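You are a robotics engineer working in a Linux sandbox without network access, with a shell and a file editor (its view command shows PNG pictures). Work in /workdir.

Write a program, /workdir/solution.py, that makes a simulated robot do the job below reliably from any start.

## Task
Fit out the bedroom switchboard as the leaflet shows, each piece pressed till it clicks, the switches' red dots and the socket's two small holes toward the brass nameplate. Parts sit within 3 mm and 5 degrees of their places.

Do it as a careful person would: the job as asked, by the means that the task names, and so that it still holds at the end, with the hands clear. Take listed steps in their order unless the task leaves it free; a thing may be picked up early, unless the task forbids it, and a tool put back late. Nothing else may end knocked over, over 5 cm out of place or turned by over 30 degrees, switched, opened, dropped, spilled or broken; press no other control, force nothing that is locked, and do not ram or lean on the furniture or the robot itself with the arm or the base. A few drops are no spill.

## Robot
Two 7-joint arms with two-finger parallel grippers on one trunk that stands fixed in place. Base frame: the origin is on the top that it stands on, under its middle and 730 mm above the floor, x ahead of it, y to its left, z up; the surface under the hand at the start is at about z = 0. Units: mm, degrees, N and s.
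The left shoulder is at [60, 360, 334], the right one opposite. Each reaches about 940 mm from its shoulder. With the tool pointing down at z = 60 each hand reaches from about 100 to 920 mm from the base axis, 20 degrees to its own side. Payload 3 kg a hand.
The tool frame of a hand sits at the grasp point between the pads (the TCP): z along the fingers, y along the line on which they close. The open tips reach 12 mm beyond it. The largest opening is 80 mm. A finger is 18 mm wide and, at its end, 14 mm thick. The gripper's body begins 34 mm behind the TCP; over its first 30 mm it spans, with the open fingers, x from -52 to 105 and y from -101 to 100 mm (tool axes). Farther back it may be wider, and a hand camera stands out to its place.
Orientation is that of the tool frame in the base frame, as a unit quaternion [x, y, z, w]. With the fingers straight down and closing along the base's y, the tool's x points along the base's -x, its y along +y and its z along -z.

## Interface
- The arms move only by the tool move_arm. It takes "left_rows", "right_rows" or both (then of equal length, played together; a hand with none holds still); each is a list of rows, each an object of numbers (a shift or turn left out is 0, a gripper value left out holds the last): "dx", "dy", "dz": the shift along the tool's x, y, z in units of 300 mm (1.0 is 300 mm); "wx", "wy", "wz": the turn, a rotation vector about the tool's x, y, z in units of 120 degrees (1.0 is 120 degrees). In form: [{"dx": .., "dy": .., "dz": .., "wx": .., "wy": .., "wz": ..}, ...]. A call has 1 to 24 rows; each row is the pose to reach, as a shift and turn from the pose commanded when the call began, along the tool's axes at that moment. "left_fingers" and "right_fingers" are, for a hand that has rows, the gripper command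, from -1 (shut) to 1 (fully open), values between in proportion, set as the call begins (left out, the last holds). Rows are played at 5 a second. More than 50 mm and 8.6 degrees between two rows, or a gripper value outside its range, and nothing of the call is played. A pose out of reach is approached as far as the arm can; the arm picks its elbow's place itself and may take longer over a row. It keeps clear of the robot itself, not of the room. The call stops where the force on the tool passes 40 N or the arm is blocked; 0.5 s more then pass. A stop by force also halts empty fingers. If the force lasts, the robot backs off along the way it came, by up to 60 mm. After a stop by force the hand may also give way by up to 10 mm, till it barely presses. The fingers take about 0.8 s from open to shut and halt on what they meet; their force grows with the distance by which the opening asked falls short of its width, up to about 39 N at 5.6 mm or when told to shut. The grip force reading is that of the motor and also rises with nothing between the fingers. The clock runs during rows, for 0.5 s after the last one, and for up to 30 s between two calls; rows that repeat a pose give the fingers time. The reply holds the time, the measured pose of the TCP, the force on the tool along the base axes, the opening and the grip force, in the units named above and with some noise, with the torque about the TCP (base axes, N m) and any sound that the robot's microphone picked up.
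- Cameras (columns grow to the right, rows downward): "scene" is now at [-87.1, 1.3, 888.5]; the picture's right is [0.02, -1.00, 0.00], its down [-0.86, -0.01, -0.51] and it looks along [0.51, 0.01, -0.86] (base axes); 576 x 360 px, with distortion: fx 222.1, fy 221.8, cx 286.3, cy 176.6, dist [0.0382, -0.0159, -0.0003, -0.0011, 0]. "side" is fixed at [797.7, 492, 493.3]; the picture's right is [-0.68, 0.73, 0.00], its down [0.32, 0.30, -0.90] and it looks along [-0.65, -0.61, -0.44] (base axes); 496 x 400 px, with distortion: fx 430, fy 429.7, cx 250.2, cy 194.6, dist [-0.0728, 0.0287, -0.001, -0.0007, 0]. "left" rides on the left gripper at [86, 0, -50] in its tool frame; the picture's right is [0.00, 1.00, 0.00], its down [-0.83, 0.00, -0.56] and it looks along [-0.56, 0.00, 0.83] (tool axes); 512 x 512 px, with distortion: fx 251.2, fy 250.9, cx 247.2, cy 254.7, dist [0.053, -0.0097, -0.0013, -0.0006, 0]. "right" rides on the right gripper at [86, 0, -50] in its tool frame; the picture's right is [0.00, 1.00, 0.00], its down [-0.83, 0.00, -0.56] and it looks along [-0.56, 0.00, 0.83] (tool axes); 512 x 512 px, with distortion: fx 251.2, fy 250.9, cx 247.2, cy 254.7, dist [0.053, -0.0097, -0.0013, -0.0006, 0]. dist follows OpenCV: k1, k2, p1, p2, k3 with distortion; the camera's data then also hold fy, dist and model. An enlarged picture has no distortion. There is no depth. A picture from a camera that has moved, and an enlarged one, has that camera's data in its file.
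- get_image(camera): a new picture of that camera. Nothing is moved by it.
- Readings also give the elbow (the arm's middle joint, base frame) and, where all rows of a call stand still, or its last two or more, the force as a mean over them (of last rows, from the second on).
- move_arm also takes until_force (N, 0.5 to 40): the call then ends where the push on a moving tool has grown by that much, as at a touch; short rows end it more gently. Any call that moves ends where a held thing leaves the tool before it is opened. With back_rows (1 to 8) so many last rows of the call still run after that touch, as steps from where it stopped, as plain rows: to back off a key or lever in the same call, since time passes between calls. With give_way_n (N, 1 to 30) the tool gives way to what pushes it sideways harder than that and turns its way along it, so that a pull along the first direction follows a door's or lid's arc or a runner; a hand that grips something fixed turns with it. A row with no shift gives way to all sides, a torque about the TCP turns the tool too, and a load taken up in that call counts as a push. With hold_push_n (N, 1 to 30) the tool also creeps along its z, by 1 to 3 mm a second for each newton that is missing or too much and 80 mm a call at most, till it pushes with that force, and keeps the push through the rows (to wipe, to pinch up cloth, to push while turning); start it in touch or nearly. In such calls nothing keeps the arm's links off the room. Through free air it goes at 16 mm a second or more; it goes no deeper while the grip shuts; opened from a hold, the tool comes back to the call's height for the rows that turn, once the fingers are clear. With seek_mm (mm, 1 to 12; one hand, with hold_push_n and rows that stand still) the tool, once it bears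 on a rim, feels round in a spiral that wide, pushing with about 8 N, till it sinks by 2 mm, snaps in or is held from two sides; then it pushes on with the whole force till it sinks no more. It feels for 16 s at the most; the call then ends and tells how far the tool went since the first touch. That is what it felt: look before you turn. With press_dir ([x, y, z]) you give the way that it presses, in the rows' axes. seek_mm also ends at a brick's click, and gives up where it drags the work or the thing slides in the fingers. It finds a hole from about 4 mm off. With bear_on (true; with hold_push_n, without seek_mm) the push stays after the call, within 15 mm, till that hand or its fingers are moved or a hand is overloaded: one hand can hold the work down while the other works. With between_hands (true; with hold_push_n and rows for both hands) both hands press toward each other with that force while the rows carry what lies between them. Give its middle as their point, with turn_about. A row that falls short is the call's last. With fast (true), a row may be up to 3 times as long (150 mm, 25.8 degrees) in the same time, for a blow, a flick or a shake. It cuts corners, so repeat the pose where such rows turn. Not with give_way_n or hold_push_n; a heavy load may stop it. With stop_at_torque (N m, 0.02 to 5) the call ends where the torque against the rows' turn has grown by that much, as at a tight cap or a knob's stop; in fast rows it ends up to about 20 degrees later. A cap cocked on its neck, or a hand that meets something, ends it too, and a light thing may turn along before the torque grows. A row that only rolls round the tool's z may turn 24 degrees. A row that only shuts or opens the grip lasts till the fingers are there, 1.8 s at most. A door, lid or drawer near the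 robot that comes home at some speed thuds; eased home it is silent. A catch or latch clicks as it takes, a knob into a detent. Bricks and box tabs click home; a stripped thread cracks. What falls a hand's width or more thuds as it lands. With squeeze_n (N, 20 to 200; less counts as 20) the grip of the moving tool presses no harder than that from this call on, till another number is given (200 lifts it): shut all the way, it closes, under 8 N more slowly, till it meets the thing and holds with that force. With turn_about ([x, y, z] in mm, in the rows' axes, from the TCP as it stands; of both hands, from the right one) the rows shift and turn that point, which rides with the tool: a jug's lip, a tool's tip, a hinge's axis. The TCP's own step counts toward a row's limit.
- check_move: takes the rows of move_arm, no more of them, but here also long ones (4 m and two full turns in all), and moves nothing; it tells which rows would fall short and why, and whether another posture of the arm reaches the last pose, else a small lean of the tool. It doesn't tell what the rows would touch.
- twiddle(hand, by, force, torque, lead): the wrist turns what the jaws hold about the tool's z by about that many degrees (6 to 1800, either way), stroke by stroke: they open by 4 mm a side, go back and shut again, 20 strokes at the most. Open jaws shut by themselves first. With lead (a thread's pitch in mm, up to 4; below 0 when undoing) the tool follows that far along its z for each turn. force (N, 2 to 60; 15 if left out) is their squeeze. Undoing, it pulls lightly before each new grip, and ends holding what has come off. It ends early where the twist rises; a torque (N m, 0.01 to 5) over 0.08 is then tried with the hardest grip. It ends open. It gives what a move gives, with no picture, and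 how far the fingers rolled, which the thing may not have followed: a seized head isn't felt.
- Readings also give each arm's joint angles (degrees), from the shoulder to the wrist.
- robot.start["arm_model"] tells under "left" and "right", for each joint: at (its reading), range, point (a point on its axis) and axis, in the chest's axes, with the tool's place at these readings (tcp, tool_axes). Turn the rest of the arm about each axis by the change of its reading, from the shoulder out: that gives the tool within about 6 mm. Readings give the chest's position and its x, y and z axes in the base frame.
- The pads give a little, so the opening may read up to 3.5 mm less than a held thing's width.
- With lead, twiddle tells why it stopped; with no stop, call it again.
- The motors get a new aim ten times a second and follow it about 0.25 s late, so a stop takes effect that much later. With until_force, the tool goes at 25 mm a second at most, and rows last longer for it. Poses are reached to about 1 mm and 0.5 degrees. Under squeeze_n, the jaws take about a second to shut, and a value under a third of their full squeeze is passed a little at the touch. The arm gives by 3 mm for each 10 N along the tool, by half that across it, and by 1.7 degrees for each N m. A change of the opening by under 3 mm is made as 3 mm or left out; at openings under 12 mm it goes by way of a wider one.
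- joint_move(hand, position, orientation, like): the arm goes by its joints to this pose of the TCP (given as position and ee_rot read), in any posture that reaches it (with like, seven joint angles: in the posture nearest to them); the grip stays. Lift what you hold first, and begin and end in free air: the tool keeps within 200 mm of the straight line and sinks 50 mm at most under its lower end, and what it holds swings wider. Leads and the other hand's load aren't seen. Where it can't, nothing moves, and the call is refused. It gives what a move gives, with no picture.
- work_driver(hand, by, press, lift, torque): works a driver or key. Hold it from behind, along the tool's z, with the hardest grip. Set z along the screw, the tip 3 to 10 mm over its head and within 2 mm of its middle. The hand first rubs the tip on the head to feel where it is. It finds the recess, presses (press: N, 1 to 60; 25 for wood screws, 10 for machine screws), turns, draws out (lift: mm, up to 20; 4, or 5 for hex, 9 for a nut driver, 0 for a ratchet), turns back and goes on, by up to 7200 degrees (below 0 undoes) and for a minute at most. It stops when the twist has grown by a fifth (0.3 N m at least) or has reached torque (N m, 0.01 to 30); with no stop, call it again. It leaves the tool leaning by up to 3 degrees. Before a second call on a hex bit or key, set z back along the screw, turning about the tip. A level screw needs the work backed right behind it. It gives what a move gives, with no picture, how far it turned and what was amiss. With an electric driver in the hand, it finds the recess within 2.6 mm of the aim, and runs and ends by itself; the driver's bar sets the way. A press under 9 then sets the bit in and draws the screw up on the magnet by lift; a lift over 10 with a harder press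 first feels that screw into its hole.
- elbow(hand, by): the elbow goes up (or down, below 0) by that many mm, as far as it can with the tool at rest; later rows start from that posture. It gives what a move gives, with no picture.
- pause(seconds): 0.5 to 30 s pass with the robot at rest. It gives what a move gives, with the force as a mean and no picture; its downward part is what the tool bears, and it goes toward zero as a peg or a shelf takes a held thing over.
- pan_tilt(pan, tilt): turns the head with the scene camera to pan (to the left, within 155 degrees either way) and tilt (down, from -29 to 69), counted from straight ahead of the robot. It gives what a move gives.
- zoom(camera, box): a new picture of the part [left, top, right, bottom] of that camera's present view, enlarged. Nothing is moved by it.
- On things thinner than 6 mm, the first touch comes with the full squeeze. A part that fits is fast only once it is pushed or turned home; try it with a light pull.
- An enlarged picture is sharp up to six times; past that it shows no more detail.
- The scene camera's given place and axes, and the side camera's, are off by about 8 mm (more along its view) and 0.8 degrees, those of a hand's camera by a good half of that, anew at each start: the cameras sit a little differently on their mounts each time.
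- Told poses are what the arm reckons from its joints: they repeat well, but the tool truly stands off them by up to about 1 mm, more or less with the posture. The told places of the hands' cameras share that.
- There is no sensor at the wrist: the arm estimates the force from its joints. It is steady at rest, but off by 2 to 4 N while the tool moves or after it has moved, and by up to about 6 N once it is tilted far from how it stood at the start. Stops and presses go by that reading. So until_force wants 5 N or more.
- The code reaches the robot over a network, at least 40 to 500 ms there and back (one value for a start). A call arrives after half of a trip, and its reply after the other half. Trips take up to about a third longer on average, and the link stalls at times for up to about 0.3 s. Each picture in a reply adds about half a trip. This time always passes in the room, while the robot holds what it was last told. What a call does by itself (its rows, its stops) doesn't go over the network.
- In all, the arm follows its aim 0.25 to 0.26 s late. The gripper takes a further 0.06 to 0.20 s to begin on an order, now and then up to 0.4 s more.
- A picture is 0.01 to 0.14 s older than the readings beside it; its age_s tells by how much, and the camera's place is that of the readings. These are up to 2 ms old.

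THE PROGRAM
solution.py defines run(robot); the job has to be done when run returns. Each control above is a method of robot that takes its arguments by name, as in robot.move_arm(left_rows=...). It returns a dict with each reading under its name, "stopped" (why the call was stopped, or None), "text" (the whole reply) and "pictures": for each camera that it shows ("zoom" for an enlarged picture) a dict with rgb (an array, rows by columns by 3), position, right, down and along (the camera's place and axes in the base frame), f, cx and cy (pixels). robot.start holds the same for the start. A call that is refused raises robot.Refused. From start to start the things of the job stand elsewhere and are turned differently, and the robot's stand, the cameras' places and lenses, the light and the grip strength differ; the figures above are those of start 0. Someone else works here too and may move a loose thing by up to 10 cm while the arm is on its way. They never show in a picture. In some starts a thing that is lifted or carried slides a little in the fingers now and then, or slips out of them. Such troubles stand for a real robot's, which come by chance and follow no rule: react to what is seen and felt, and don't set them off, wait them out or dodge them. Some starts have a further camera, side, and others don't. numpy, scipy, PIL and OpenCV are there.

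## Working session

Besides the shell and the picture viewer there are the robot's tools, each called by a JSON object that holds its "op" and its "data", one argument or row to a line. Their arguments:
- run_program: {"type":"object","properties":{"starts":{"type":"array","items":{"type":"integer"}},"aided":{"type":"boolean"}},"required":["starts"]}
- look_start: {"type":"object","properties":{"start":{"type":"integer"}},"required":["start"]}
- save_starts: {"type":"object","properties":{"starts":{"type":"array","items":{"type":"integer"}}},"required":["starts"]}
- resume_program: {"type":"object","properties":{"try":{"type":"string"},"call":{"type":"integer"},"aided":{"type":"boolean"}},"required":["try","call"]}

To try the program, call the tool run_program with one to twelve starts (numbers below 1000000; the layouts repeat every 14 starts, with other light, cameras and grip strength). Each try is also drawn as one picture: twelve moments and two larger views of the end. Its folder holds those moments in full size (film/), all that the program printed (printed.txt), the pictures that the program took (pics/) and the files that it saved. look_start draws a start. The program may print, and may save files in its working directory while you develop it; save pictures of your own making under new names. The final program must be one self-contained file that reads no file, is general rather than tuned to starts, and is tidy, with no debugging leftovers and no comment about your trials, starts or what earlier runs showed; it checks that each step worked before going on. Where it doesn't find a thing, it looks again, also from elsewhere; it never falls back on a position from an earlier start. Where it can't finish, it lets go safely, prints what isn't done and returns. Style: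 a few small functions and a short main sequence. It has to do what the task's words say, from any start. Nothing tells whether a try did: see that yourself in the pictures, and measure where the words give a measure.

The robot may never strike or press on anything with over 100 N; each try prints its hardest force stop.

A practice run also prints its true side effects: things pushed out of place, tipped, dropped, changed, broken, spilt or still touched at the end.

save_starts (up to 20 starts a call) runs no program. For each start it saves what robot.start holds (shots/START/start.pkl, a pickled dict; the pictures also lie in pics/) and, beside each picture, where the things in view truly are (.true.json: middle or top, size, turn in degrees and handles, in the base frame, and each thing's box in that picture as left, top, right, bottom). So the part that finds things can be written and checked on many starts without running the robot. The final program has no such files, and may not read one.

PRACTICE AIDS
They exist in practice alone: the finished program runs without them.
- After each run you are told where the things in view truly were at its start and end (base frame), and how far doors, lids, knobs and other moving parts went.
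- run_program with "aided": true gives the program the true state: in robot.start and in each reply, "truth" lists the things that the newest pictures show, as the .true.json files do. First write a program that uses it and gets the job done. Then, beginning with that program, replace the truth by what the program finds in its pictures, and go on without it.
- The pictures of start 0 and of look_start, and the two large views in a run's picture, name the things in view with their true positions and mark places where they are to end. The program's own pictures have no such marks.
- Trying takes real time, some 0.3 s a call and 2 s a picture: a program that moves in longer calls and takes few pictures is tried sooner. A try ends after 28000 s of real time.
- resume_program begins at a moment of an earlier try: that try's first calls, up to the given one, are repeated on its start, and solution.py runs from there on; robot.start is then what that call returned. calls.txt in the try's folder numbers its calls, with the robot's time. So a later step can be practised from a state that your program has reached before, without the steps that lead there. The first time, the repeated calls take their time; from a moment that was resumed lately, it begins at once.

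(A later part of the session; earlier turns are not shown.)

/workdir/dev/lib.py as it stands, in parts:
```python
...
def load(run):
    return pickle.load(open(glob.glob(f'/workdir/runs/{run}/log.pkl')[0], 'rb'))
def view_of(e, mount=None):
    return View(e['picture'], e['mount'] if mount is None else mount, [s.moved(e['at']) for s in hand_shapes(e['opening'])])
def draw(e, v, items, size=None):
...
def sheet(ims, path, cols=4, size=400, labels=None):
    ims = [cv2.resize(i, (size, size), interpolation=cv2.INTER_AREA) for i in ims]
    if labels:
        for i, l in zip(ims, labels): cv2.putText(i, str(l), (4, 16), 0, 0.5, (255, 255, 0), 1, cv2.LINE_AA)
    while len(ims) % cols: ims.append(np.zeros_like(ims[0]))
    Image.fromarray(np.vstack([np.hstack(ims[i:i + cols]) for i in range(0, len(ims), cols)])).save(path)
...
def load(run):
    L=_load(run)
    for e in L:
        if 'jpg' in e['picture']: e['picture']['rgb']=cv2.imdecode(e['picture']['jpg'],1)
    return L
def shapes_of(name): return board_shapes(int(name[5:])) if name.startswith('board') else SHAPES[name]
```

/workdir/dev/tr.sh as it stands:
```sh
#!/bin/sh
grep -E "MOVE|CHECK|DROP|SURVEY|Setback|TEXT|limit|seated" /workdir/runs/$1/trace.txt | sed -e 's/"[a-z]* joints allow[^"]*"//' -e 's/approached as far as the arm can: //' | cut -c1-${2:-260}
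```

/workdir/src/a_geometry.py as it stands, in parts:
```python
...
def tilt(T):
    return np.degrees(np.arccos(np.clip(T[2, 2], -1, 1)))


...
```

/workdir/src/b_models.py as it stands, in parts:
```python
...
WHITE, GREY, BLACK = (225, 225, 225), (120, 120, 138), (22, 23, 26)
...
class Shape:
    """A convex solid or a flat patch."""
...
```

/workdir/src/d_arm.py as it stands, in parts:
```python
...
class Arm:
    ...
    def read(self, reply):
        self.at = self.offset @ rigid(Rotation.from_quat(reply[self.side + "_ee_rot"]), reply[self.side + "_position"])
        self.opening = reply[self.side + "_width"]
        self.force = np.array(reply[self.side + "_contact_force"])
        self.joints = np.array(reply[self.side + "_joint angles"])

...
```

```bash
cd /workdir; for s in 40 41; do echo "=== $s"; dev/tr.sh 020_start$s 230 | grep -v seated; done
```

```text
=== 40
[47 t120] SURVEY 42s v0-24 socket [295 349  25] t0 (true t0 off 2)
[47 t120] MOVE socket [294.9 348.5   9.2] right w45 yaw -2 lean 0 -> seat -5 lean -0 tilt 0>0 0s [-30 -16] [23  8]
[72 t169] MOVE regulator [291.9 248.8   8.5] right w45 yaw 88 lean 0 -> seat 85 lean -0 tilt 0>0 0s [-30 -16] [ 56 -29]
[94 t204] MOVE indicator [379.5 336.1   8.6] right w45 yaw 88 lean 0 -> seat 85 lean -0 tilt 0>0 0s [-30 -16] [ 96 -52]
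[118 t240] MOVE bell [208.1 301.2   7.7] right w22.3 yaw 178 lean -30 -> [345.   0.   0.] 175 lean -30 tilt 0>0 0s [-30 -16] [ 60 -47]
[133 t270] MOVE bell [345.   0.   0.] left w45 yaw -95 lean -0 -> seat -95 lean -0 tilt 0>0 0s [-30 -16] [ 69 -44]
[137 t286]     TEXT [] [-29.3, -25.7, -30.1, 153.5, -16.7, 50.3, -16.3] [-0.1, -33.6, 0.2, 151.4, 0.0, 62.2, 0.2]
[163 t327] MOVE switch [377.  256.3   9. ] left w45 yaw -92 lean 0 -> seat -95 lean 0 tilt 0>0 0s [16 -2] [-30 -16]
[186 t362] MOVE switch [206.4 231.2   8.7] right w22.3 yaw 178 lean -8 -> [380.   0.   0.] -5 lean -7 tilt 0>0 0s [13  4] [-30 -16]
[188 t369]     CHECK right hand would fall short: row 10, 11, 12, 13, 14, 15, 16 (row 10: the arm would meet the other arm; short by 40.0 mm and 110.0 degrees; another posture of the arm reac
[189 t369]     CHECK right hand would fall short: row 18, 19, 20, 21, 22, 23, 24 (row 18: the arm would meet the robot's body; short by 21.0 mm and 118.0 degrees; another posture of the arm r
[189 t369] MOVE switch [206.4 231.2   8.7] right w22.3 yaw 178 lean -23 -> [345. 240.   8.] -5 lean -23 tilt 0>0 0s [-26 -14] [-30 -16]
[190 t369]     CHECK right hand would fall short: row 9, 10, 11, 12, 13, 14, 15, 16 (row 9: the arm would meet the robot's body; short by 30.0 mm and 110.0 degrees; another posture of the arm
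[191 t369]     CHECK right hand would fall short: row 17, 18, 19, 20, 21, 22, 23, 24 (row 17: the arm would meet the robot's body; short by 20.0 mm and 116.0 degrees; another posture of the a
[191 t369] MOVE switch [206.4 231.2   8.7] right w22.3 yaw -2 lean 30 -> [345. 120.   0.] 85 lean 30 tilt 0>0 0s [-26 -14] [-30 -16]
[201 t389] DROP switch [212.5 230.  135.3] row 3 of 29
[203 t393] Setback: dropped on purpose.
[226 t459] SURVEY 29s v62-73 switch [250 365  19] t84 (true t84 off 1); switch [199 158  24] t5 (true t1 off 80)
[226 t459] MOVE switch [233.2 356.6  17.2] left w45 yaw 27 lean 46 -> [312.4  -0.2   1.1] 175 lean -30 tilt 84>8 3s [9 9] [-28 -15]
[227 t459]     CHECK left hand would fall short: row 22, 23, 24 (row 22: the arm would meet the robot's body; short by 12.0 mm and 55.0 degrees; another posture of the arm reaches the last po
[228 t459] MOVE switch [233.2 356.6  17.2] left w45 yaw 27 lean 46 -> [312.4  59.8   1.1] 175 lean -30 tilt 84>8 3s [9 9] [-28 -15]
[229 t459]     CHECK left hand would fall short: row 22, 23, 24 (row 22: the arm would meet the robot's body; short by 9.0 mm and 48.0 degrees; another posture of the arm reaches the last pos
[230 t459] MOVE switch [233.2 356.6  17.2] left w45 yaw 27 lean 46 -> [312.4 -60.2   1.1] 175 lean -30 tilt 84>8 4s [9 9] [-28 -15]
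[231 t459]     CHECK left hand would fall short: row 22, 23, 24 (row 22: the arm would meet the robot's body; short by 15.0 mm and 61.0 degrees; another posture of the arm reaches the last po
[232 t459] MOVE switch [233.2 356.6  17.2] left w45 yaw 27 lean 46 -> [ 312.4 -120.2    1.1] 175 lean -30 tilt 84>8 3s [9 9] [-28 -15]
[233 t459]     CHECK left hand would fall short: row 22, 23, 24 (row 22: the arm would meet the robot's body; short by 19.0 mm and 66.0 degrees; another posture of the arm reaches the last po
[234 t459] MOVE switch [233.2 356.6  17.2] left w45 yaw 27 lean 46 -> [312.4 239.8   9.1] 175 lean -30 tilt 84>8 4s [9 9] [-28 -15]
[235 t459]     CHECK left hand would fall short: row 22, 23, 24 (row 22: the arm would meet the robot's body; short by 3.0 mm and 27.0 degrees; another posture of the arm reaches the last pos
[236 t459] MOVE switch [233.2 356.6  17.2] left w45 yaw 27 lean 46 -> [ 375.3 -119.6    2.2] -5 lean -23 tilt 84>15 4s [9 9] [-28 -15]
[281 t605] SURVEY 30s v78-94 switch [210 427  14] t102 (true t105 off 2); switch [ 378 -122   19] t1 (true t0 off 5)
[281 t605] MOVE switch [ 378.5 -122.4    0. ] left w45 yaw -5 lean -0 -> seat -95 lean -0 tilt 1>0 0s [-9 -4] [-2  1]
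[309 t654] Setback: no hand can get at the switch.
[313 t668]     TEXT [] [-0.2, -33.5, 0.3, 151.3, 0.1, 62.4, -0.1] [-31.2, -25.1, -28.0, 153.4, -14.7, 49.9, -17.7]
[335 t728] SURVEY 29s v101-114 switch [209 427  15] t102 (true t105 off 2)
[335 t728] MOVE switch [207.1 408.5  18.5] left w45 yaw 83 lean 50 -> [349.7 239.6  10.2] 175 lean -37 tilt 102>15 2s [9 7] [-28 -14]
[336 t728]     CHECK left hand would fall short: row 23, 24 (row 23: joint 2, 7 at its end (1 is at the shoulder); short by 5.0 mm and 17.0 degrees; another posture of the arm reaches the las
[337 t728] MOVE switch [207.1 408.5  18.5] left w45 yaw 83 lean 50 -> [352.   -0.6   3.2] 175 lean -30 tilt 102>23 3s [9 7] [-28 -14]
[338 t728]     CHECK left hand would fall short: row 23, 24 (row 23: the arm would meet the robot's body; short by 11.0 mm and 58.0 degrees; another posture of the arm reaches the last pose)
[339 t728] MOVE switch [207.1 408.5  18.5] left w45 yaw 83 lean 50 -> [352.   59.4   3.2] 175 lean -30 tilt 102>23 3s [9 7] [-28 -14]
[340 t728]     CHECK left hand would fall short: row 23, 24 (row 23: the arm would meet the robot's body; short by 10.0 mm and 51.0 degrees; another posture of the arm reaches the last pose)
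[341 t728] MOVE switch [207.1 408.5  18.5] left w45 yaw 83 lean 50 -> [352.  -60.6   3.2] 175 lean -30 tilt 102>23 3s [9 7] [-28 -14]
[342 t728]     CHECK left hand would fall short: row 23, 24 (row 23: the arm would meet the robot's body; short by 13.0 mm and 63.0 degrees; another posture of the arm reaches the last pose)
[343 t728] MOVE switch [207.1 408.5  18.5] left w45 yaw 83 lean 50 -> [352.  119.4   3.2] 175 lean -30 tilt 102>23 3s [9 7] [-28 -14]
[344 t728]     CHECK left hand would fall short: row 23, 24 (row 23: the arm would meet the robot's body; short by 8.0 mm and 44.0 degrees; another posture of the arm reaches the last pose)
[345 t728] MOVE switch [207.1 408.5  18.5] left w45 yaw 83 lean 50 -> [ 352.  -120.6    3.2] 175 lean -30 tilt 102>23 3s [9 7] [-28 -14]
[346 t728]     CHECK left hand would fall short: row 23, 24 (row 23: joint 7 at its end (1 is at the shoulder); short by 14.0 mm and 68.0 degrees; another posture of the arm reaches the last 
[347 t728] MOVE switch [207.1 408.5  18.5] left w45 yaw 83 lean 50 -> [380.6 247.   11.2] -95 lean -30 tilt 102>23 3s [9 7] [-28 -14]
[386 t858] SURVEY 27s v119-132 switch [381 248  27] t0 (true t0 off 1)
[386 t858] MOVE switch [381.1 247.9   8.5] left w45 yaw -94 lean 0 -> [345.   0.   0.] 175 lean -0 tilt 0>0 0s [9 9] [-28 -14]
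[387 t858]     CHECK left hand would fall short: row 21, 22, 23, 24 (row 21: the arm would meet the robot's body; short by 7.0 mm and 63.0 degrees; another posture of the arm reaches the last
[388 t858] MOVE switch [381.1 247.9   8.5] left w45 yaw -94 lean 0 -> [345.  60.   0.] 175 lean -0 tilt 0>0 0s [9 9] [-28 -14]
[389 t858]     CHECK left hand would fall short: row 21, 22, 23, 24 (row 21: the arm would meet the robot's body; short by 5.0 mm and 57.0 degrees; another posture of the arm reaches the last
[390 t858] MOVE switch [381.1 247.9   8.5] left w45 yaw -94 lean 0 -> [345. -60.   0.] 175 lean -0 tilt 0>0 0s [9 9] [-28 -14]
[391 t858]     CHECK left hand would fall short: row 21, 22, 23, 24 (row 21: joint 7 at its end (1 is at the shoulder); short by 9.0 mm and 68.0 degrees; another posture of the arm reaches th
[392 t858] MOVE switch [381.1 247.9   8.5] left w45 yaw -94 lean 0 -> [345. 120.   0.] 175 lean -0 tilt 0>0 0s [9 9] [-28 -14]
[393 t858]     CHECK left hand would fall short: row 21, 22, 23, 24 (row 21: joint 7 at its end (1 is at the shoulder); short by 3.0 mm and 51.0 degrees; another posture of the arm reaches th
[394 t858] MOVE switch [381.1 247.9   8.5] right w45 yaw 86 lean -0 -> [345.   0.   0.] 175 lean -0 tilt 0>0 0s [9 9] [-28 -14]
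[396 t870]     CHECK right hand would fall short: row 21, 22, 23, 24 (row 21: the arm would meet the robot's body; short by 10.0 mm and 90.0 degrees; another posture of the arm reaches the la
[397 t870] MOVE switch [381.1 247.9   8.5] left w45 yaw -94 lean 0 -> [380.   0.   0.] -5 lean -0 tilt 0>0 0s [-20 -10] [-28 -14]
[411 t899] MOVE switch [380.   0.   0.] right w45 yaw -5 lean -0 -> seat 85 lean -0 tilt 0>0 0s [ 13 -11] [-28 -14]
[439 t946] MOVE frame [ 306.6 -229.1   15. ] left w60 yaw 173 lean 0 -> seat -95 lean 0 tilt 0>0 0s [-35 -19] [43  4]
[441 t952]     CHECK left hand would fall short: row 10, 11, 12, 13, 14, 15, 16, 17, 18 (row 10: the arm would meet the robot's body; short by 25.0 mm and 97.0 degrees; another posture of the
[442 t952]     CHECK left hand would fall short: row 19, 20, 21, 22, 23, 24 (row 19: the arm would meet the robot's body; short by 17.0 mm and 102.0 degrees; another posture of the arm reache
[442 t952] MOVE frame [ 306.6 -229.1   15. ] left w60 yaw -7 lean -0 -> seat -95 lean 0 tilt 0>0 0s [-35 -19] [-6 -3]
[463 t989]     stopped: row 1 (left hand): the force on the tool passed its limit at 40 N (the readings are from after the stop) | heard: None [221.7, 47.1, 64.6] [1.1, 0.3, -4.8] 59.2
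[466 t993] MOVE knob [ 235.7 -316.4    7.1] left w29.7 yaw -147 lean -8 -> seat 115 lean -8 tilt 0>0 0s [49 12] [-6 -3]
[467 t993]     CHECK left hand would fall short: row 8 (row 8: the arm would meet the other arm; short by 15.0 mm and 2.0 degrees; another posture of the arm reaches the last pose)
[468 t993]     CHECK left hand would fall short: row 16 (row 16: the arm would meet the other arm; short by 15.0 mm and 2.0 degrees; another posture of the arm reaches the last pose)
[468 t993] MOVE knob [ 235.7 -316.4    7.1] left w29.7 yaw -177 lean -8 -> seat 115 lean -8 tilt 0>0 0s [49 12] [-6 -3]
[469 t993]     CHECK left hand would fall short: row 9 (row 9: the arm would meet the other arm; short by 24.0 mm and 5.0 degrees; another posture of the arm reaches the last pose)
[470 t993]     CHECK left hand would fall short: row 17 (row 17: the arm would meet the other arm; short by 24.0 mm and 5.0 degrees; another posture of the arm reaches the last pose)
[470 t993] MOVE knob [ 235.7 -316.4    7.1] left w29.7 yaw -147 lean -23 -> seat 115 lean -23 tilt 0>0 0s [49 12] [-6 -3]
[496 t1035] MOVE light [ 379.8 -333.5   11.1] left w36.2 yaw 173 lean 0 -> seat -5 lean 0 tilt 0>0 0s [ 68 -35] [-6 -3]
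[497 t1035]     CHECK left hand would fall short: row 21, 22, 23, 24 (row 21: joint 7 at its end (1 is at the shoulder); short by 12.0 mm and 81.0 degrees; another posture of the arm reaches t
[498 t1035] MOVE light [ 379.8 -333.5   11.1] left w36.2 yaw 173 lean 0 -> seat 175 lean -0 tilt 0>0 0s [ 68 -35] [-6 -3]
[507 t1054] DROP light [ 378.3 -332.3  136. ] row 3 of 17
[509 t1058] Setback: dropped on purpose.
[532 t1131] SURVEY 30s v158-167 light [196  84  27] t20 (true t90 off 395)
[532 t1131] Setback: no hand can get at the light.
[553 t1206] SURVEY 30s v168-178 light [ 303 -297   27] t90 (true t90 off 3)
[553 t1206] MOVE light [ 317.5 -327.2   27.1] left w24.2 yaw -65 lean -23 -> [319.1  -0.8   2.8] -5 lean 53 tilt 90>15 3s [40 24] [21  7]
[591 t1328] SURVEY 32s v183-192 light [322 -50  12] t87 (true t88 off 5)
[591 t1328] Setback: no hand can get at the light.
[611 t1394] SURVEY 30s v193-202 light [317 -48  13] t88 (true t88 off 1)
[611 t1394] Setback: no hand can get at the light.
[635 t1484] SURVEY 29s v203-214 light [318 -48  13] t88 (true t88 off 1)
[635 t1484] Setback: no hand can get at the light.
[655 t1557] SURVEY 31s v215-224 light [322 -49  12] t87 (true t88 off 5)
[655 t1557] Setback: no hand can get at the light.
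[673 t1625] SURVEY 28s v225-232 light [317 -48  14] t88 (true t88 off 1)
[673 t1625] Setback: no hand can get at the light.
=== 41
[48 t110] SURVEY 42s v0-25 socket [287 372  24] t0 (true t0 off 0)
[48 t110] MOVE socket [286.7 372.    8.4] right w45 yaw 94 lean 0 -> seat 78 lean -0 tilt 0>0 0s [-36 -20] [23  8]
[71 t153] MOVE regulator [292.9 272.4   8.2] right w45 yaw 4 lean 0 -> seat 79 lean 0 tilt 0>0 0s [-36 -20] [ 57 -29]
[74 t157] MOVE regulator [293.9 273.6   8.4] right w45 yaw 94 lean 0 -> seat 79 lean 0 tilt 0>0 0s [-36 -20] [ 31 -28]
[99 t190] MOVE indicator [372.2 367.3   8.1] left w45 yaw -87 lean 7 -> seat -101 lean 7 tilt 0>0 0s [-36 -20] [112 -33]
[102 t203]     TEXT [] [-22.7, -27.3, -36.7, 153.1, -20.5, 51.1, -13.0] [-0.1, -33.8, 0.2, 151.5, 0.0, 62.2, -0.1]
[127 t240] MOVE bell [204.8 317.2   7.4] left w22.3 yaw 4 lean 45 -> [345. -60.   0.] -102 lean 45 tilt 0>0 0s [  0 -11] [-30 -16]
[143 t270] MOVE bell [345. -60.   0.] left w45 yaw -12 lean -0 -> seat -102 lean -0 tilt 0>0 0s [ -7 -21] [-30 -16]
[171 t308] MOVE switch [376.8 287.5   9. ] left w45 yaw -86 lean -0 -> seat -102 lean -0 tilt 0>0 0s [-5  0] [-30 -16]
[196 t342] MOVE switch [209.4 247.3   8.6] right w22.3 yaw -177 lean -23 -> [380. 180.   0.] -12 lean -23 tilt 0>0 0s [-9 -5] [-30 -16]
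[198 t348]     CHECK right hand would fall short: row 9, 10, 11, 12, 13, 14, 15, 16 (row 9: the arm would meet the robot's body; short by 38.0 mm and 106.0 degrees; another posture of the arm
[199 t348]     CHECK right hand would fall short: row 17, 18, 19, 20, 21, 22, 23, 24 (row 17: the arm would meet the robot's body; short by 19.0 mm and 111.0 degrees; another posture of the a
[199 t348] MOVE switch [209.4 247.3   8.6] left w22.3 yaw 3 lean 38 -> [345. -60.   0.] -102 lean 38 tilt 0>0 0s [-43 -25] [-30 -16]
[208 t362] DROP switch [211.9 246.8 135. ] row 3 of 33
[210 t366] Setback: dropped on purpose.
[233 t425] SURVEY 28s v64-76 switch [201 387  28] t0 (true t0 off 1); switch [294 190  11] t79 (true t78 off 3)
[233 t425] MOVE switch [201.1 386.6   9.2] left w22.3 yaw 4 lean 45 -> [345. -60.   0.] -102 lean 45 tilt 0>0 2s [-9  2] [-29 -16]
[248 t462] MOVE switch [345. -60.   0.] left w45 yaw 168 lean -0 -> seat -102 lean -0 tilt 0>0 2s [  4 -28] [-29 -16]
[275 t502] MOVE switch [299.3 172.    7.8] right w45 yaw 106 lean 27 -> [316.9  -1.4   3.2] 168 lean -30 tilt 79>23 2s [30  2] [-29 -16]
[277 t510]     CHECK right hand would fall short: row 19, 20, 21, 22, 23, 24 (row 19: the arm would meet the robot's body; short by 35.0 mm and 100.0 degrees; another posture of the arm reach
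[278 t510] MOVE switch [299.3 172.    7.8] right w45 yaw 106 lean 27 -> [316.9 -61.4   3.2] 168 lean -30 tilt 79>23 3s [-16  -8] [-29 -16]
[279 t510]     CHECK right hand would fall short: row 19, 20, 21, 22, 23, 24 (row 19: the arm would meet the robot's body; short by 33.0 mm and 101.0 degrees; another posture of the arm reach
[280 t510] MOVE switch [299.3 172.    7.8] right w45 yaw 106 lean 27 -> [ 316.9 -121.4    3.2] 168 lean -30 tilt 79>23 3s [-16  -8] [-29 -16]
[281 t510]     CHECK right hand would fall short: row 20, 21, 22, 23, 24 (row 20: joint 3, 7 at its end (1 is at the shoulder); short by 38.0 mm and 119.0 degrees; another posture of the arm 
[282 t510] MOVE switch [299.3 172.    7.8] right w45 yaw 106 lean 27 -> [354.   58.2   4.2] 168 lean -23 tilt 79>30 3s [-16  -8] [-29 -16]
[283 t510]     CHECK right hand would fall short: row 20, 21, 22, 23, 24 (row 20: the arm would meet the robot's body; short by 18.0 mm and 93.0 degrees; another posture of the arm reaches th
[284 t510] MOVE switch [299.3 172.    7.8] right w45 yaw 106 lean 27 -> [354.  118.2   4.2] 168 lean -23 tilt 79>30 3s [-16  -8] [-29 -16]
[285 t510]     CHECK right hand would fall short: row 20, 21, 22, 23, 24 (row 20: the arm would meet the robot's body; short by 16.0 mm and 100.0 degrees; another posture of the arm reaches t
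[286 t510] MOVE switch [299.3 172.    7.8] right w45 yaw 106 lean 27 -> [371.   61.8   4.2] -12 lean -23 tilt 79>30 4s [-16  -8] [-29 -16]
[323 t620] SURVEY 24s v91-100 switch [394  55  11] t85 (true t84 off 3)
[323 t620] MOVE switch [375.6  58.5   9.4] right w45 yaw -12 lean 17 -> [341.4 102.2   9. ] 78 lean 17 tilt 85>84 3s [33 13] [-48 -29]
[340 t657] MOVE switch [341.4 102.2   9. ] right w45 yaw 78 lean 47 -> [347.3  -0.5   1.1] 168 lean -30 tilt 84>8 2s [-2 -1] [ 18 -18]
[378 t746] SURVEY 26s v109-122 switch [344  -1  22] t0 (true t0 off 5)
[378 t746] MOVE switch [344.3  -0.5   2.9] left w45 yaw -11 lean 0 -> seat -102 lean -0 tilt 0>0 0s [40 20] [7 3]
[381 t755] MOVE switch [346.6  -1.8   0.9] left w45 yaw 168 lean -0 -> seat -102 lean -0 tilt 0>0 0s [125  38] [7 3]
[382 t755]     CHECK left hand would fall short: row 11, 12, 13, 14, 15, 16 (row 11: the arm would meet the robot's body; short by 5.0 mm and 53.0 degrees; another posture of the arm reaches 
[383 t755]     CHECK left hand would fall short: row 21, 22, 23, 24 (row 21: the arm would meet the robot's body; short by 0.0 mm and 54.0 degrees; another posture of the arm reaches the last
[383 t755] MOVE switch [346.6  -1.8   0.9] right w45 yaw -12 lean 0 -> seat 78 lean -0 tilt 0>0 0s [125  38] [7 3]
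[409 t796] MOVE frame [ 311.4 -222.5   15.3] left w60 yaw 1 lean 0 -> seat -101 lean -0 tilt 0>0 0s [6 3] [74 16]
[436 t840] MOVE knob [ 252.8 -318.4    7.3] left w29.7 yaw -149 lean 0 -> seat 108 lean 0 tilt 0>0 0s [115 -19] [7 3]
[460 t874] MOVE light [ 398.1 -316.3   10.7] left w36.2 yaw -179 lean 0 -> seat -11 lean 0 tilt 0>0 0s [ 86 -81] [7 3]
[461 t874]     CHECK left hand would fall short: row 20, 21, 22, 23, 24 (row 20: joint 7 at its end (1 is at the shoulder); short by 17.0 mm and 107.0 degrees; another posture of the arm reac
[462 t874] MOVE light [ 398.1 -316.3   10.7] left w36.2 yaw -179 lean 0 -> seat 169 lean -0 tilt 0>0 0s [ 86 -81] [7 3]
[471 t890] DROP light [ 398.  -316.   135.5] row 3 of 17
[473 t894] Setback: dropped on purpose.
[479 t914]     TEXT [] [-0.2, -33.7, 0.1, 151.5, 0.1, 62.2, 0.0] [-65.9, -22.8, 7.2, 153.9, 3.8, 48.6, -31.7]
[531 t1035] SURVEY 67s v145-175  MISSING ['light'] [('light', (594.0, -689.0, -717.0), 88)]
[531 t1035] Setback: no light was found.
[582 t1192] SURVEY 63s v176-202  MISSING ['light'] [('light', (594.0, -689.0, -717.0), 88)]
[582 t1192] Setback: no light was found.
[610 t1318]     TEXT [] [-0.2, -33.4, 0.3, 151.2, 0.2, 62.4, -0.1] [-67.8, -22.7, 9.1, 153.8, 4.9, 48.5, -32.8]
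[633 t1353] SURVEY 64s v203-229  MISSING ['light'] [('light', (594.0, -689.0, -717.0), 88)]
[633 t1353] Setback: no light was found.
[684 t1506] SURVEY 72s v230-259  MISSING ['light'] [('light', (594.0, -689.0, -717.0), 88)]
[684 t1506] Setback: no light was found.
[736 t1665] SURVEY 65s v260-287  MISSING ['light'] [('light', (594.0, -689.0, -717.0), 88)]
[736 t1665] Setback: no light was found.
[783 t1812] SURVEY 60s v288-313  MISSING ['light'] [('light', (594.0, -689.0, -717.0), 88)]
[783 t1812] Setback: no light was found.
```

```bash
cd /workdir && for s in 42 43; do echo "=== $s"; dev/tr.sh 020_start$s 230 | grep -v seated; done
```

```text
=== 42
[48 t128] SURVEY 42s v0-25 socket [296 255  25] t0 (true t0 off 1)
[48 t128] MOVE socket [295.7 255.3   8.5] right w45 yaw -0 lean 0 -> seat -1 lean -0 tilt 0>0 0s [-34 -19] [13  4]
[71 t178] MOVE regulator [295.  155.    7.9] left w45 yaw 180 lean 0 -> seat 0 lean -0 tilt 0>0 0s [-34 -19] [65 25]
[73 t184]     CHECK left hand would fall short: row 10, 11, 12, 13, 14, 15, 16 (row 10: the arm would meet the robot's body; short by 10.0 mm and 63.0 degrees; another posture of the arm rea
[74 t184]     CHECK left hand would fall short: row 19, 20, 21, 22, 23, 24 (row 19: the arm would meet the robot's body; short by 3.0 mm and 68.0 degrees; another posture of the arm reaches 
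[74 t184] MOVE regulator [295.  155.    7.9] left w45 yaw -90 lean -0 -> seat -90 lean -0 tilt 0>0 0s [-34 -19] [-9 -5]
[100 t229] MOVE indicator [380.8 244.3   7.6] left w45 yaw -90 lean -0 -> seat -91 lean 0 tilt 0>0 0s [ 5 -3] [-9 -5]
[128 t274] MOVE bell [210.  205.5   6.9] right w45 yaw 89 lean -0 -> [345. -60.   0.] -1 lean -0 tilt 0>0 0s [0 0] [-9 -5]
[144 t313] MOVE bell [345. -60.   0.] left w45 yaw -1 lean -0 -> seat -91 lean 0 tilt 0>0 0s [-41 -24] [ 27 -20]
[173 t366] MOVE switch [380.2 164.4   7.6] left w45 yaw -90 lean 0 -> seat -91 lean 0 tilt 0>0 0s [ 32 -17] [-22 -11]
[199 t408] MOVE switch [209.8 135.5   8.1] right w45 yaw 90 lean 0 -> [345. -60.   0.] -1 lean -0 tilt 0>0 0s [41 -7] [-22 -11]
[215 t447] MOVE switch [345. -60.   0.] left w45 yaw -1 lean -0 -> seat -91 lean 0 tilt 0>0 0s [-9 -4] [16 -9]
[244 t500] MOVE switch [211.  275.8   8.8] right w22.3 yaw 180 lean -15 -> [345. -60.   0.] 179 lean -15 tilt 0>0 0s [ 63 -45] [-33 -18]
[248 t515]     TEXT [] [0.1, -33.7, -0.1, 151.4, 0.0, 62.2, 0.1] [-25.9, -27.6, -33.5, 153.7, -19.0, 51.1, -14.2]
[250 t518]     CHECK right hand would fall short: row 9, 10, 11, 12, 13, 14, 15, 16, 17, 18, 19, 20, 21, 22, 23, 24 (row 9: the arm would meet the robot's body; short by 33.0 mm and 118.0 deg
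[251 t518]     CHECK right hand would fall short: row 18, 19, 20, 21, 22, 23, 24 (row 18: the arm would meet the robot's body; short by 21.0 mm and 117.0 degrees; another posture of the arm r
[251 t518] MOVE switch [211.  275.8   8.8] right w22.3 yaw 180 lean -30 -> [310.  60.   0.] 179 lean -30 tilt 0>0 0s [-30 -16] [-33 -18]
[252 t518]     CHECK right hand would fall short: row 9, 10, 11, 12, 13, 14, 15, 16, 17, 18, 19, 20, 21, 22, 23, 24 (row 9: the arm would meet the robot's body; short by 41.0 mm and 106.0 deg
[253 t518]     CHECK right hand would fall short: row 17, 18, 19, 20, 21, 22, 23, 24 (row 17: the arm would meet the robot's body; short by 20.0 mm and 112.0 degrees; another posture of the a
[253 t518] MOVE switch [211.  275.8   8.8] left w22.3 yaw -0 lean 37 -> [345. -60.   0.] -1 lean 38 tilt 0>0 0s [-30 -16] [-33 -18]
[262 t536] DROP switch [219.  274.3 135.2] row 3 of 28
[264 t541] Setback: dropped on purpose.
[289 t606] SURVEY 27s v73-87 switch [201 367  11] t83 (true t84 off 2)
[289 t606] Setback: no hand can get at the switch.
[313 t680] SURVEY 27s v88-101 switch [202 367  11] t85 (true t84 off 2)
[313 t680] Setback: no hand can get at the switch.
[333 t728] SURVEY 10s v102-113 switch [202 367  11] t85 (true t84 off 2)
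[333 t728] Setback: no hand can get at the switch.
[356 t801] SURVEY 29s v114-128 switch [202 367  11] t84 (true t84 off 2)
[356 t801] Setback: no hand can get at the switch.
[378 t854] SURVEY 7s v129-140 switch [202 367  11] t85 (true t84 off 2)
[378 t854] Setback: no hand can get at the switch.
[398 t902] SURVEY 9s v141-152 switch [202 367  11] t85 (true t84 off 2)
[398 t902] Setback: no hand can get at the switch.
=== 43
[49 t125] SURVEY 43s v0-26 socket [287 361  24] t0 (true t0 off 1)
[49 t125] MOVE socket [286.9 361.2   8.2] right w45 yaw 95 lean 0 -> seat 76 lean -0 tilt 0>0 0s [-65 -50] [22  8]
[74 t179] MOVE regulator [295.3 261.7   7.7] right w45 yaw 95 lean -0 -> seat -104 lean 0 tilt 0>0 0s [-65 -50] [ 54 -26]
[75 t179]     CHECK right hand would fall short: row 24 (row 24: the arm would meet the robot's body; short by 58.0 mm and 0.0 degrees; another posture of the arm reaches the last pose)
[76 t179] MOVE regulator [295.3 261.7   7.7] right w45 yaw 95 lean -0 -> seat 76 lean -0 tilt 0>0 0s [-65 -50] [ 54 -26]
[97 t214] MOVE indicator [372.5 358.6   8.1] right w45 yaw 95 lean -8 -> seat -104 lean -7 tilt 0>0 0s [-65 -50] [60 31]
[124 t261] MOVE bell [206.2 304.5   7.1] right w22.3 yaw -175 lean -30 -> [345.   0.   0.] 166 lean -30 tilt 0>0 0s [-65 -50] [ 71 -55]
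[139 t292] MOVE bell [345.   0.   0.] left w45 yaw -104 lean -0 -> seat -104 lean -0 tilt 0>0 0s [-65 -50] [ 63 -26]
[143 t308]     TEXT [] [9.0, -51.9, -65.0, 149.6, -49.9, 68.7, 9.5] [-0.2, -33.7, 0.4, 151.4, 0.0, 62.2, -0.1]
[168 t350] MOVE switch [379.1 278.7   8.2] left w45 yaw -85 lean 0 -> seat -104 lean -0 tilt 0>0 0s [-96 -69] [-30 -16]
[169 t350]     CHECK left hand would fall short: row 24 (row 24: the arm would meet the robot's body; short by 11.0 mm and 0.0 degrees; another posture of the arm reaches the last pose)
[170 t350] MOVE switch [379.1 278.7   8.2] right w45 yaw 95 lean -0 -> seat 76 lean 0 tilt 0>0 0s [-96 -69] [-30 -16]
[182 t378] DROP switch [333.3 224.2 135.8] row 5 of 12
[184 t383] Setback: dropped on purpose.
[211 t452] SURVEY 26s v58-73 switch [200 375  27] t0 (true t0 off 1); switch [212 235  26] t0 (true t0 off 1); switch [225 237  14] t102 (true t84 off 160)
[211 t452] MOVE switch [212.3 234.8   7.6] right w22.3 yaw -175 lean -15 -> [345.   0.   0.] 166 lean -15 tilt 0>0 0s [-58 -26] [-28 -15]
[213 t463]     CHECK right hand would fall short: row 9, 10, 11, 12, 13, 14, 15, 16, 17, 18, 19, 20, 21, 22, 23, 24 (row 9: the arm would meet the robot's body; short by 29.0 mm and 109.0 deg
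[214 t463]     CHECK right hand would fall short: row 17, 18, 19, 20, 21, 22, 23, 24 (row 17: the arm would meet the robot's body; short by 20.0 mm and 114.0 degrees; another posture of the a
[214 t463] MOVE switch [212.3 234.8   7.6] right w22.3 yaw 5 lean 15 -> [345.   0.   0.] -14 lean 15 tilt 0>0 0s [-68 -57] [-28 -15]
[229 t495] MOVE switch [345.   0.   0.] right w45 yaw 76 lean -0 -> seat -104 lean -0 tilt 0>0 0s [-68 -57] [34  3]
[230 t495]     CHECK right hand would fall short: row 19, 20, 21, 22, 23, 24 (row 19: joint 7 at its end (1 is at the shoulder); short by 2.0 mm and 77.0 degrees; another posture of the arm r
[231 t495] MOVE switch [345.   0.   0.] left w45 yaw -104 lean -0 -> [345.   0.   0.] 166 lean -0 tilt 0>0 1s [-68 -57] [34  3]
[233 t502]     CHECK left hand would fall short: row 19, 20, 21, 22, 23, 24 (row 19: the arm would meet the robot's body; short by 0.0 mm and 88.0 degrees; another posture of the arm reaches 
[234 t502] MOVE switch [345.   0.   0.] right w45 yaw 76 lean -0 -> [345.   0.   0.] -14 lean -0 tilt 0>0 1s [-68 -57] [-26 -13]
[248 t532] MOVE switch [345.   0.   0.] left w45 yaw -14 lean -0 -> seat -104 lean -0 tilt 0>0 0s [-68 -57] [10 -8]
[273 t579] MOVE switch [200.5 374.5   7.9] left w22.3 yaw 5 lean 45 -> [345.   0.   0.] -104 lean 45 tilt 0>0 0s [-60 -34] [-43 -25]
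[289 t615] MOVE switch [345.   0.   0.] left w45 yaw 166 lean -0 -> seat -104 lean -0 tilt 0>0 0s [-52   7] [-43 -25]
[316 t660] Setback: no hand can get at the switch.
[338 t727] SURVEY 26s v98-108 switch [373 178  11] t85 (true t84 off 2)
[338 t727] MOVE switch [361.6 192.9   9.3] right w45 yaw 127 lean 5 -> [349.3  17.7   9. ] 76 lean 6 tilt 85>84 2s [-26  -6] [-42 -25]
[343 t748] Setback: the switch is not where it was.
[367 t813] SURVEY 27s v110-124 switch [373 178  11] t85 (true t84 off 2)
[367 t813] MOVE switch [361.2 192.8   9.4] left w45 yaw -52 lean 48 -> [380. 240.   8.] 76 lean -38 tilt 85>0 3s [-20  -3] [-44 -25]
[370 t828] MOVE switch [361.2 192.8   9.8] left w45 yaw -52 lean 47 -> [380. 240.   8.] 76 lean -38 tilt 85>0 3s [-12  -6] [-44 -25]
[385 t865] MOVE switch [380. 240.   8.] left w45 yaw -104 lean -0 -> seat -104 lean -0 tilt 0>0 0s [107  27] [-44 -25]
[386 t865]     CHECK left hand would fall short: row 11, 12, 13, 14, 15, 16, 17, 18, 19, 20, 21, 22, 23, 24 (row 11: the arm would meet the robot's body; short by 7.0 mm and 141.0 degrees; an
[387 t865]     CHECK left hand would fall short: row 22, 23, 24 (row 22: the arm would meet the robot's body; short by 3.0 mm and 167.0 degrees; another posture of the arm reaches the last po
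[387 t865] MOVE switch [380. 240.   8.] right w45 yaw 76 lean -0 -> seat 76 lean -0 tilt 0>0 0s [107  27] [-44 -25]
[415 t916] MOVE frame [ 316.4 -237.3   15.2] left w60 yaw 11 lean 0 -> seat -104 lean 0 tilt 0>0 0s [-6 -3] [14  2]
[426 t944]     TEXT ['left hand out of reach, row 2 (row 2: the arm would meet the other arm; short by 12.0 mm and 0.0 degrees)', ] [-90.6, -38.7, 158.5, 104.2, 20.4, 41.1, 67.6] [-25.5, -26.9, -33.9, 153.3, -18.7, 51.0, -14.3]
[426 t944] Setback: the left hand did not get where it was sent.
[427 t945]     TEXT ['left hand out of reach, row 1 (row 1: the arm would meet the other arm; short by 24.0 mm and 0.0 degrees)', ] [-90.6, -38.7, 158.5, 104.2, 20.4, 41.0, 67.6] [-25.5, -26.9, -33.8, 153.3, -18.7, 50.9, -14.3]
[432 t959]     TEXT ['left hand out of reach, row 1 (row 1: the arm would meet the other arm; short by 9.0 mm and 0.0 degrees)', ] [-92.8, -37.3, 160.9, 104.5, 17.3, 41.1, 69.6] [-25.5, -26.9, -33.9, 153.3, -18.7, 50.9, -14.3]
[433 t960]     TEXT ['left hand out of reach, row 1 (row 1: the arm would meet the other arm; short by 34.0 mm and 0.0 degrees)', ] [-92.8, -37.3, 160.8, 104.5, 17.3, 41.1, 69.6] [-25.5, -26.9, -33.9, 153.3, -18.7, 50.9, -14.3]
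[434 t966]     TEXT [] [0.0, -33.7, 0.1, 151.4, -0.1, 62.2, 0.0] [-25.5, -26.9, -33.8, 153.3, -18.7, 50.9, -14.3]
[448 t1011] SURVEY 23s v139-147 frame [205  20  55] t1 (true t0 off 285); knob [ 276 -342   15] t180 (true t0 off 2)
[448 t1011] MOVE frame [205.1  20.5  50.9] right w60 yaw -104 lean 1 -> seat -104 lean 1 tilt 1>1 0s [-28 -14] [-1 -2]
[449 t1011]     CHECK right hand would fall short: row 9, 10, 11, 12, 13, 14, 15, 16, 17, 18, 19, 20, 21, 22, 23, 24 (row 9: joint 7 at its end (1 is at the shoulder); short by 5.0 mm and 43.0
[450 t1011]     CHECK right hand would fall short: row 18, 19, 20, 21, 22, 23, 24 (row 18: the arm would meet the robot's body; short by 3.0 mm and 39.0 degrees; another posture of the arm rea
[450 t1011] MOVE frame [205.1  20.5  50.9] right w60 yaw 76 lean -1 -> seat 76 lean -1 tilt 1>1 0s [-28 -14] [-1 -2]
[468 t1040] Setback: the frame did not click home.
[495 t1124] SURVEY 29s v152-166 frame [205  18  46] t1 (true t0 off 282)
[495 t1124] MOVE frame [204.8  18.5  41.4] right w60 yaw -104 lean 0 -> seat -104 lean -0 tilt 1>0 0s [-18  -9] [-1  1]
[496 t1124]     CHECK right hand would fall short: row 8, 9, 10, 11, 12, 13, 14, 15, 16, 17, 18, 19, 20, 21, 22, 23, 24 (row 8: joint 7 at its end (1 is at the shoulder); short by 11.0 mm and 
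[497 t1124]     CHECK right hand would fall short: row 16, 17, 18, 19, 20, 21, 22, 23, 24 (row 16: joint 7 at its end (1 is at the shoulder); short by 5.0 mm and 61.0 degrees; another posture 
[497 t1124] MOVE frame [204.8  18.5  41.4] left w60 yaw -104 lean 0 -> seat -104 lean -0 tilt 1>0 0s [-18  -9] [-1  1]
[504 t1143] Setback: the frame is not where it was.
[520 t1193] SURVEY 22s v169-178 frame [211  40  47] t1 (true t0 off 300)
[520 t1193] MOVE frame [211.   40.3  42.7] right w60 yaw -104 lean 0 -> seat -104 lean -0 tilt 1>0 0s [-10  -5] [1 0]
[521 t1193]     CHECK right hand would fall short: row 9, 10, 11, 12, 13, 14, 15, 16, 17, 18, 19, 20, 21, 22, 23, 24 (row 9: joint 7 at its end (1 is at the shoulder); short by 7.0 mm and 44.0
[522 t1193]     CHECK right hand would fall short: row 17, 18, 19, 20, 21, 22, 23, 24 (row 17: the arm would meet the robot's body; short by 2.0 mm and 53.0 degrees; another posture of the arm
[522 t1193] MOVE frame [211.   40.3  42.7] right w60 yaw 76 lean -0 -> seat 76 lean -0 tilt 1>0 0s [-10  -5] [1 0]
[525 t1200] Setback: the frame is not where it was.
[537 t1249] SURVEY 24s v180-186 frame [204  20  55] t2 (true t0 off 285)
[537 t1249] MOVE frame [204.   20.   50.6] right w60 yaw -105 lean 1 -> seat -104 lean -0 tilt 2>0 0s [-5 -2] [7 0]
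[538 t1249]     CHECK right hand would fall short: row 9, 10, 11, 12, 13, 14, 15, 16, 17, 18, 19, 20, 21, 22, 23, 24 (row 9: joint 7 at its end (1 is at the shoulder); short by 5.0 mm and 44.0
[539 t1249]     CHECK right hand would fall short: row 18, 19, 20, 21, 22, 23, 24 (row 18: the arm would meet the robot's body; short by 3.0 mm and 39.0 degrees; another posture of the arm rea
[539 t1249] MOVE frame [204.   20.   50.6] right w60 yaw -105 lean -14 -> seat -104 lean -15 tilt 2>0 0s [-5 -2] [7 0]
[540 t1249]     CHECK right hand would fall short: row 9, 10, 11, 12, 13, 14, 15, 16, 17, 18, 19, 20, 21, 22, 23, 24 (row 9: the arm would meet the robot's body; short by 7.0 mm and 43.0 degre
[541 t1249]     CHECK right hand would fall short: row 17, 18, 19, 20, 21, 22, 23, 24 (row 17: the arm would meet the robot's body; short by 4.0 mm and 48.0 degrees; another posture of the arm
[541 t1249] MOVE frame [204.   20.   50.6] left w60 yaw -105 lean 1 -> seat -104 lean -0 tilt 2>0 0s [-5 -2] [7 0]
[553 t1276] Setback: the frame does not sit in the fingers as it should.
[572 t1348]     TEXT [] [-0.1, -33.5, 0.1, 151.3, 0.0, 62.3, -0.2] [-35.1, -24.6, -24.3, 153.8, -12.9, 49.2, -18.9]
[577 t1354] SURVEY 26s v191-200 frame [209  36  45] t1 (true t0 off 297); knob [ 276 -343   15] t179 (true t0 off 2)
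[577 t1354] MOVE frame [208.5  35.7  40.4] right w60 yaw -105 lean 0 -> seat -104 lean -0 tilt 1>0 0s [-30 -16] [1 2]
[578 t1354]     CHECK right hand would fall short: row 8, 9, 10, 11, 12, 13, 14, 15, 16, 17, 18, 19, 20, 21, 22, 23, 24 (row 8: joint 7 at its end (1 is at the shoulder); short by 10.0 mm and 
[579 t1354]     CHECK right hand would fall short: row 15, 16, 17, 18, 19, 20, 21, 22, 23, 24 (row 15: joint 7 at its end (1 is at the shoulder); short by 5.0 mm and 66.0 degrees; another post
[579 t1354] MOVE frame [208.5  35.7  40.4] right w60 yaw -105 lean -15 -> seat -104 lean -15 tilt 1>0 0s [-30 -16] [1 2]
[580 t1354]     CHECK right hand would fall short: row 8, 9, 10, 11, 12, 13, 14, 15, 16, 17, 18, 19, 20, 21, 22, 23, 24 (row 8: joint 7 at its end (1 is at the shoulder); short by 12.0 mm and 
[581 t1354]     CHECK right hand would fall short: row 15, 16, 17, 18, 19, 20, 21, 22, 23, 24 (row 15: joint 7 at its end (1 is at the shoulder); short by 6.0 mm and 71.0 degrees; another post
[581 t1354] MOVE frame [208.5  35.7  40.4] right w60 yaw 75 lean -0 -> seat 76 lean -0 tilt 1>0 0s [-30 -16] [1 2]
[586 t1367] Setback: the frame is not where it was.
[613 t1442] SURVEY 27s v203-218 frame [205  20  45] t1 (true t0 off 284)
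[613 t1442] MOVE frame [205.   20.6  40.1] right w60 yaw -104 lean 1 -> seat -104 lean -0 tilt 1>0 0s [-23 -12] [9 2]
[614 t1442]     CHECK right hand would fall short: row 9, 10, 11, 12, 13, 14, 15, 16, 17, 18, 19, 20, 21, 22, 23, 24 (row 9: the arm would meet the robot's body; short by 6.0 mm and 38.0 degre
[615 t1442]     CHECK right hand would fall short: row 17, 18, 19, 20, 21, 22, 23, 24 (row 17: joint 7 at its end (1 is at the shoulder); short by 3.0 mm and 47.0 degrees; another posture of t
[615 t1442] MOVE frame [205.   20.6  40.1] right w60 yaw -104 lean -14 -> seat -104 lean -15 tilt 1>0 0s [-23 -12] [9 2]
[616 t1442]     CHECK right hand would fall short: row 9, 10, 11, 12, 13, 14, 15, 16, 17, 18, 19, 20, 21, 22, 23, 24 (row 9: the arm would meet the robot's body; short by 7.0 mm and 43.0 degre
[617 t1442]     CHECK right hand would fall short: row 16, 17, 18, 19, 20, 21, 22, 23, 24 (row 16: the arm would meet the robot's body; short by 4.0 mm and 57.0 degrees; another posture of the
[617 t1442] MOVE frame [205.   20.6  40.1] left w60 yaw -104 lean 1 -> seat -104 lean -0 tilt 1>0 0s [-23 -12] [9 2]
[635 t1480]     stopped: row 3 (left hand): the force on the tool passed its limit at 45 N (the readings are from after the stop) | heard: None [216.4, 46.8, 59.0] [-4.5, 2.2, 3.8] 59.7
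[639 t1485] Setback: the frame did not click home.
```

```bash
cd /workdir && cat > dev/best.py <<'E'
exec(open('/workdir/dev/lib.py').read())
# RUN:first-last ... : the close views of a survey, with their best fit
ims=[];lab=[]
for a in sys.argv[3:]:
    r,span=a.split(':'); L=load(r); i0,i1=map(int,(span+'-'+span).split('-')[:2])
    for i in range(i0,i1+1):
        e=L[i]
        if 'lookout' in e['why'] or not e['fits'] or ('identify' not in e['why'] and i0!=i1): continue
        f=max(e['fits'],key=lambda f:f['sure']); v=view_of(e); v.blockers+=[Shape(p,BLACK) for p in e['fits'][0]['blockers']]
        ims.append(draw(e,v,[(shapes_of(f['name']),f['T'])])); lab.append(f"{r[-2:]} {i} {f['name']} {f['sure']:.2f} t{tilt(f['T']):.0f} z{f['T'][2,3]:.0f}")
sheet(ims,'/workdir/pics/a.png',int(sys.argv[1]),int(sys.argv[2]),lab)
E
python3 dev/best.py 5 320 020_start40:62-73 020_start40:158-167 020_start43:58-73 020_start43:140 020_start43:141 020_start43:153 020_start43:147 020_start43:109 020_start43:150 020_start43:151; grep -n "v14[89]\|v15[01]\|v109" runs/020_start43/trace.txt | cut -c1-170
```

```text
180:[343 t748]   v109 pick/look switch sure 0.51 moved [-3.9 -2.5  0.8  0.3 -1.5  1.6] at [357.8 190.4  10.1] -51.7
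181:[343 t748]   v109 pick/look switch sure 0.45 moved [-0.5  1.1  0.1  0.6 -1.3  1.5] at [361.2 194.    9.4] 128.3
238:[453 t1018]   v148 pick/look frame sure 0.95 moved [ 2.1 -0.4 -8.2 -0.2  0.1  0.5] at [207.2  20.1  42.6] -103.6
239:[455 t1022]   v149 pick/look frame sure 0.89 moved [-0.7 -0.1 -1.  -0.1  0.  -0.2] at [206.6  20.   41.6] -103.8
240:[458 t1026]   v150 pick/look frame sure 0.00 moved [-0.  0.  0.  0.  0.  0.] at [206.4  19.8  41.4] -103.7
241:[458 t1026]   v150 pick/look frame sure 0.96 moved [-4.7  0.1 -2.1 -0.   0.2 -0.1] at [207.3  24.3  43.5] -103.6
248:[468 t1040]   v151 press/look board7 sure 0.81 moved [-1.5 -1.  -0.7 -0.  -0.1 -0.8] at [207.   21.5  -0.6] -104.2
249:[468 t1040]   v151 press/look frame sure 0.26 moved [-0.5 -0.4  1.4 -1.7  0.6  1. ] at [204.   21.8  51.6] -103.9
250:[468 t1040]   v151 press/look frame sure 0.20 moved [-0.1 -0.4  3.1 -0.9  0.2  0.8] at [204.4  21.8  53.3] -104.1
```

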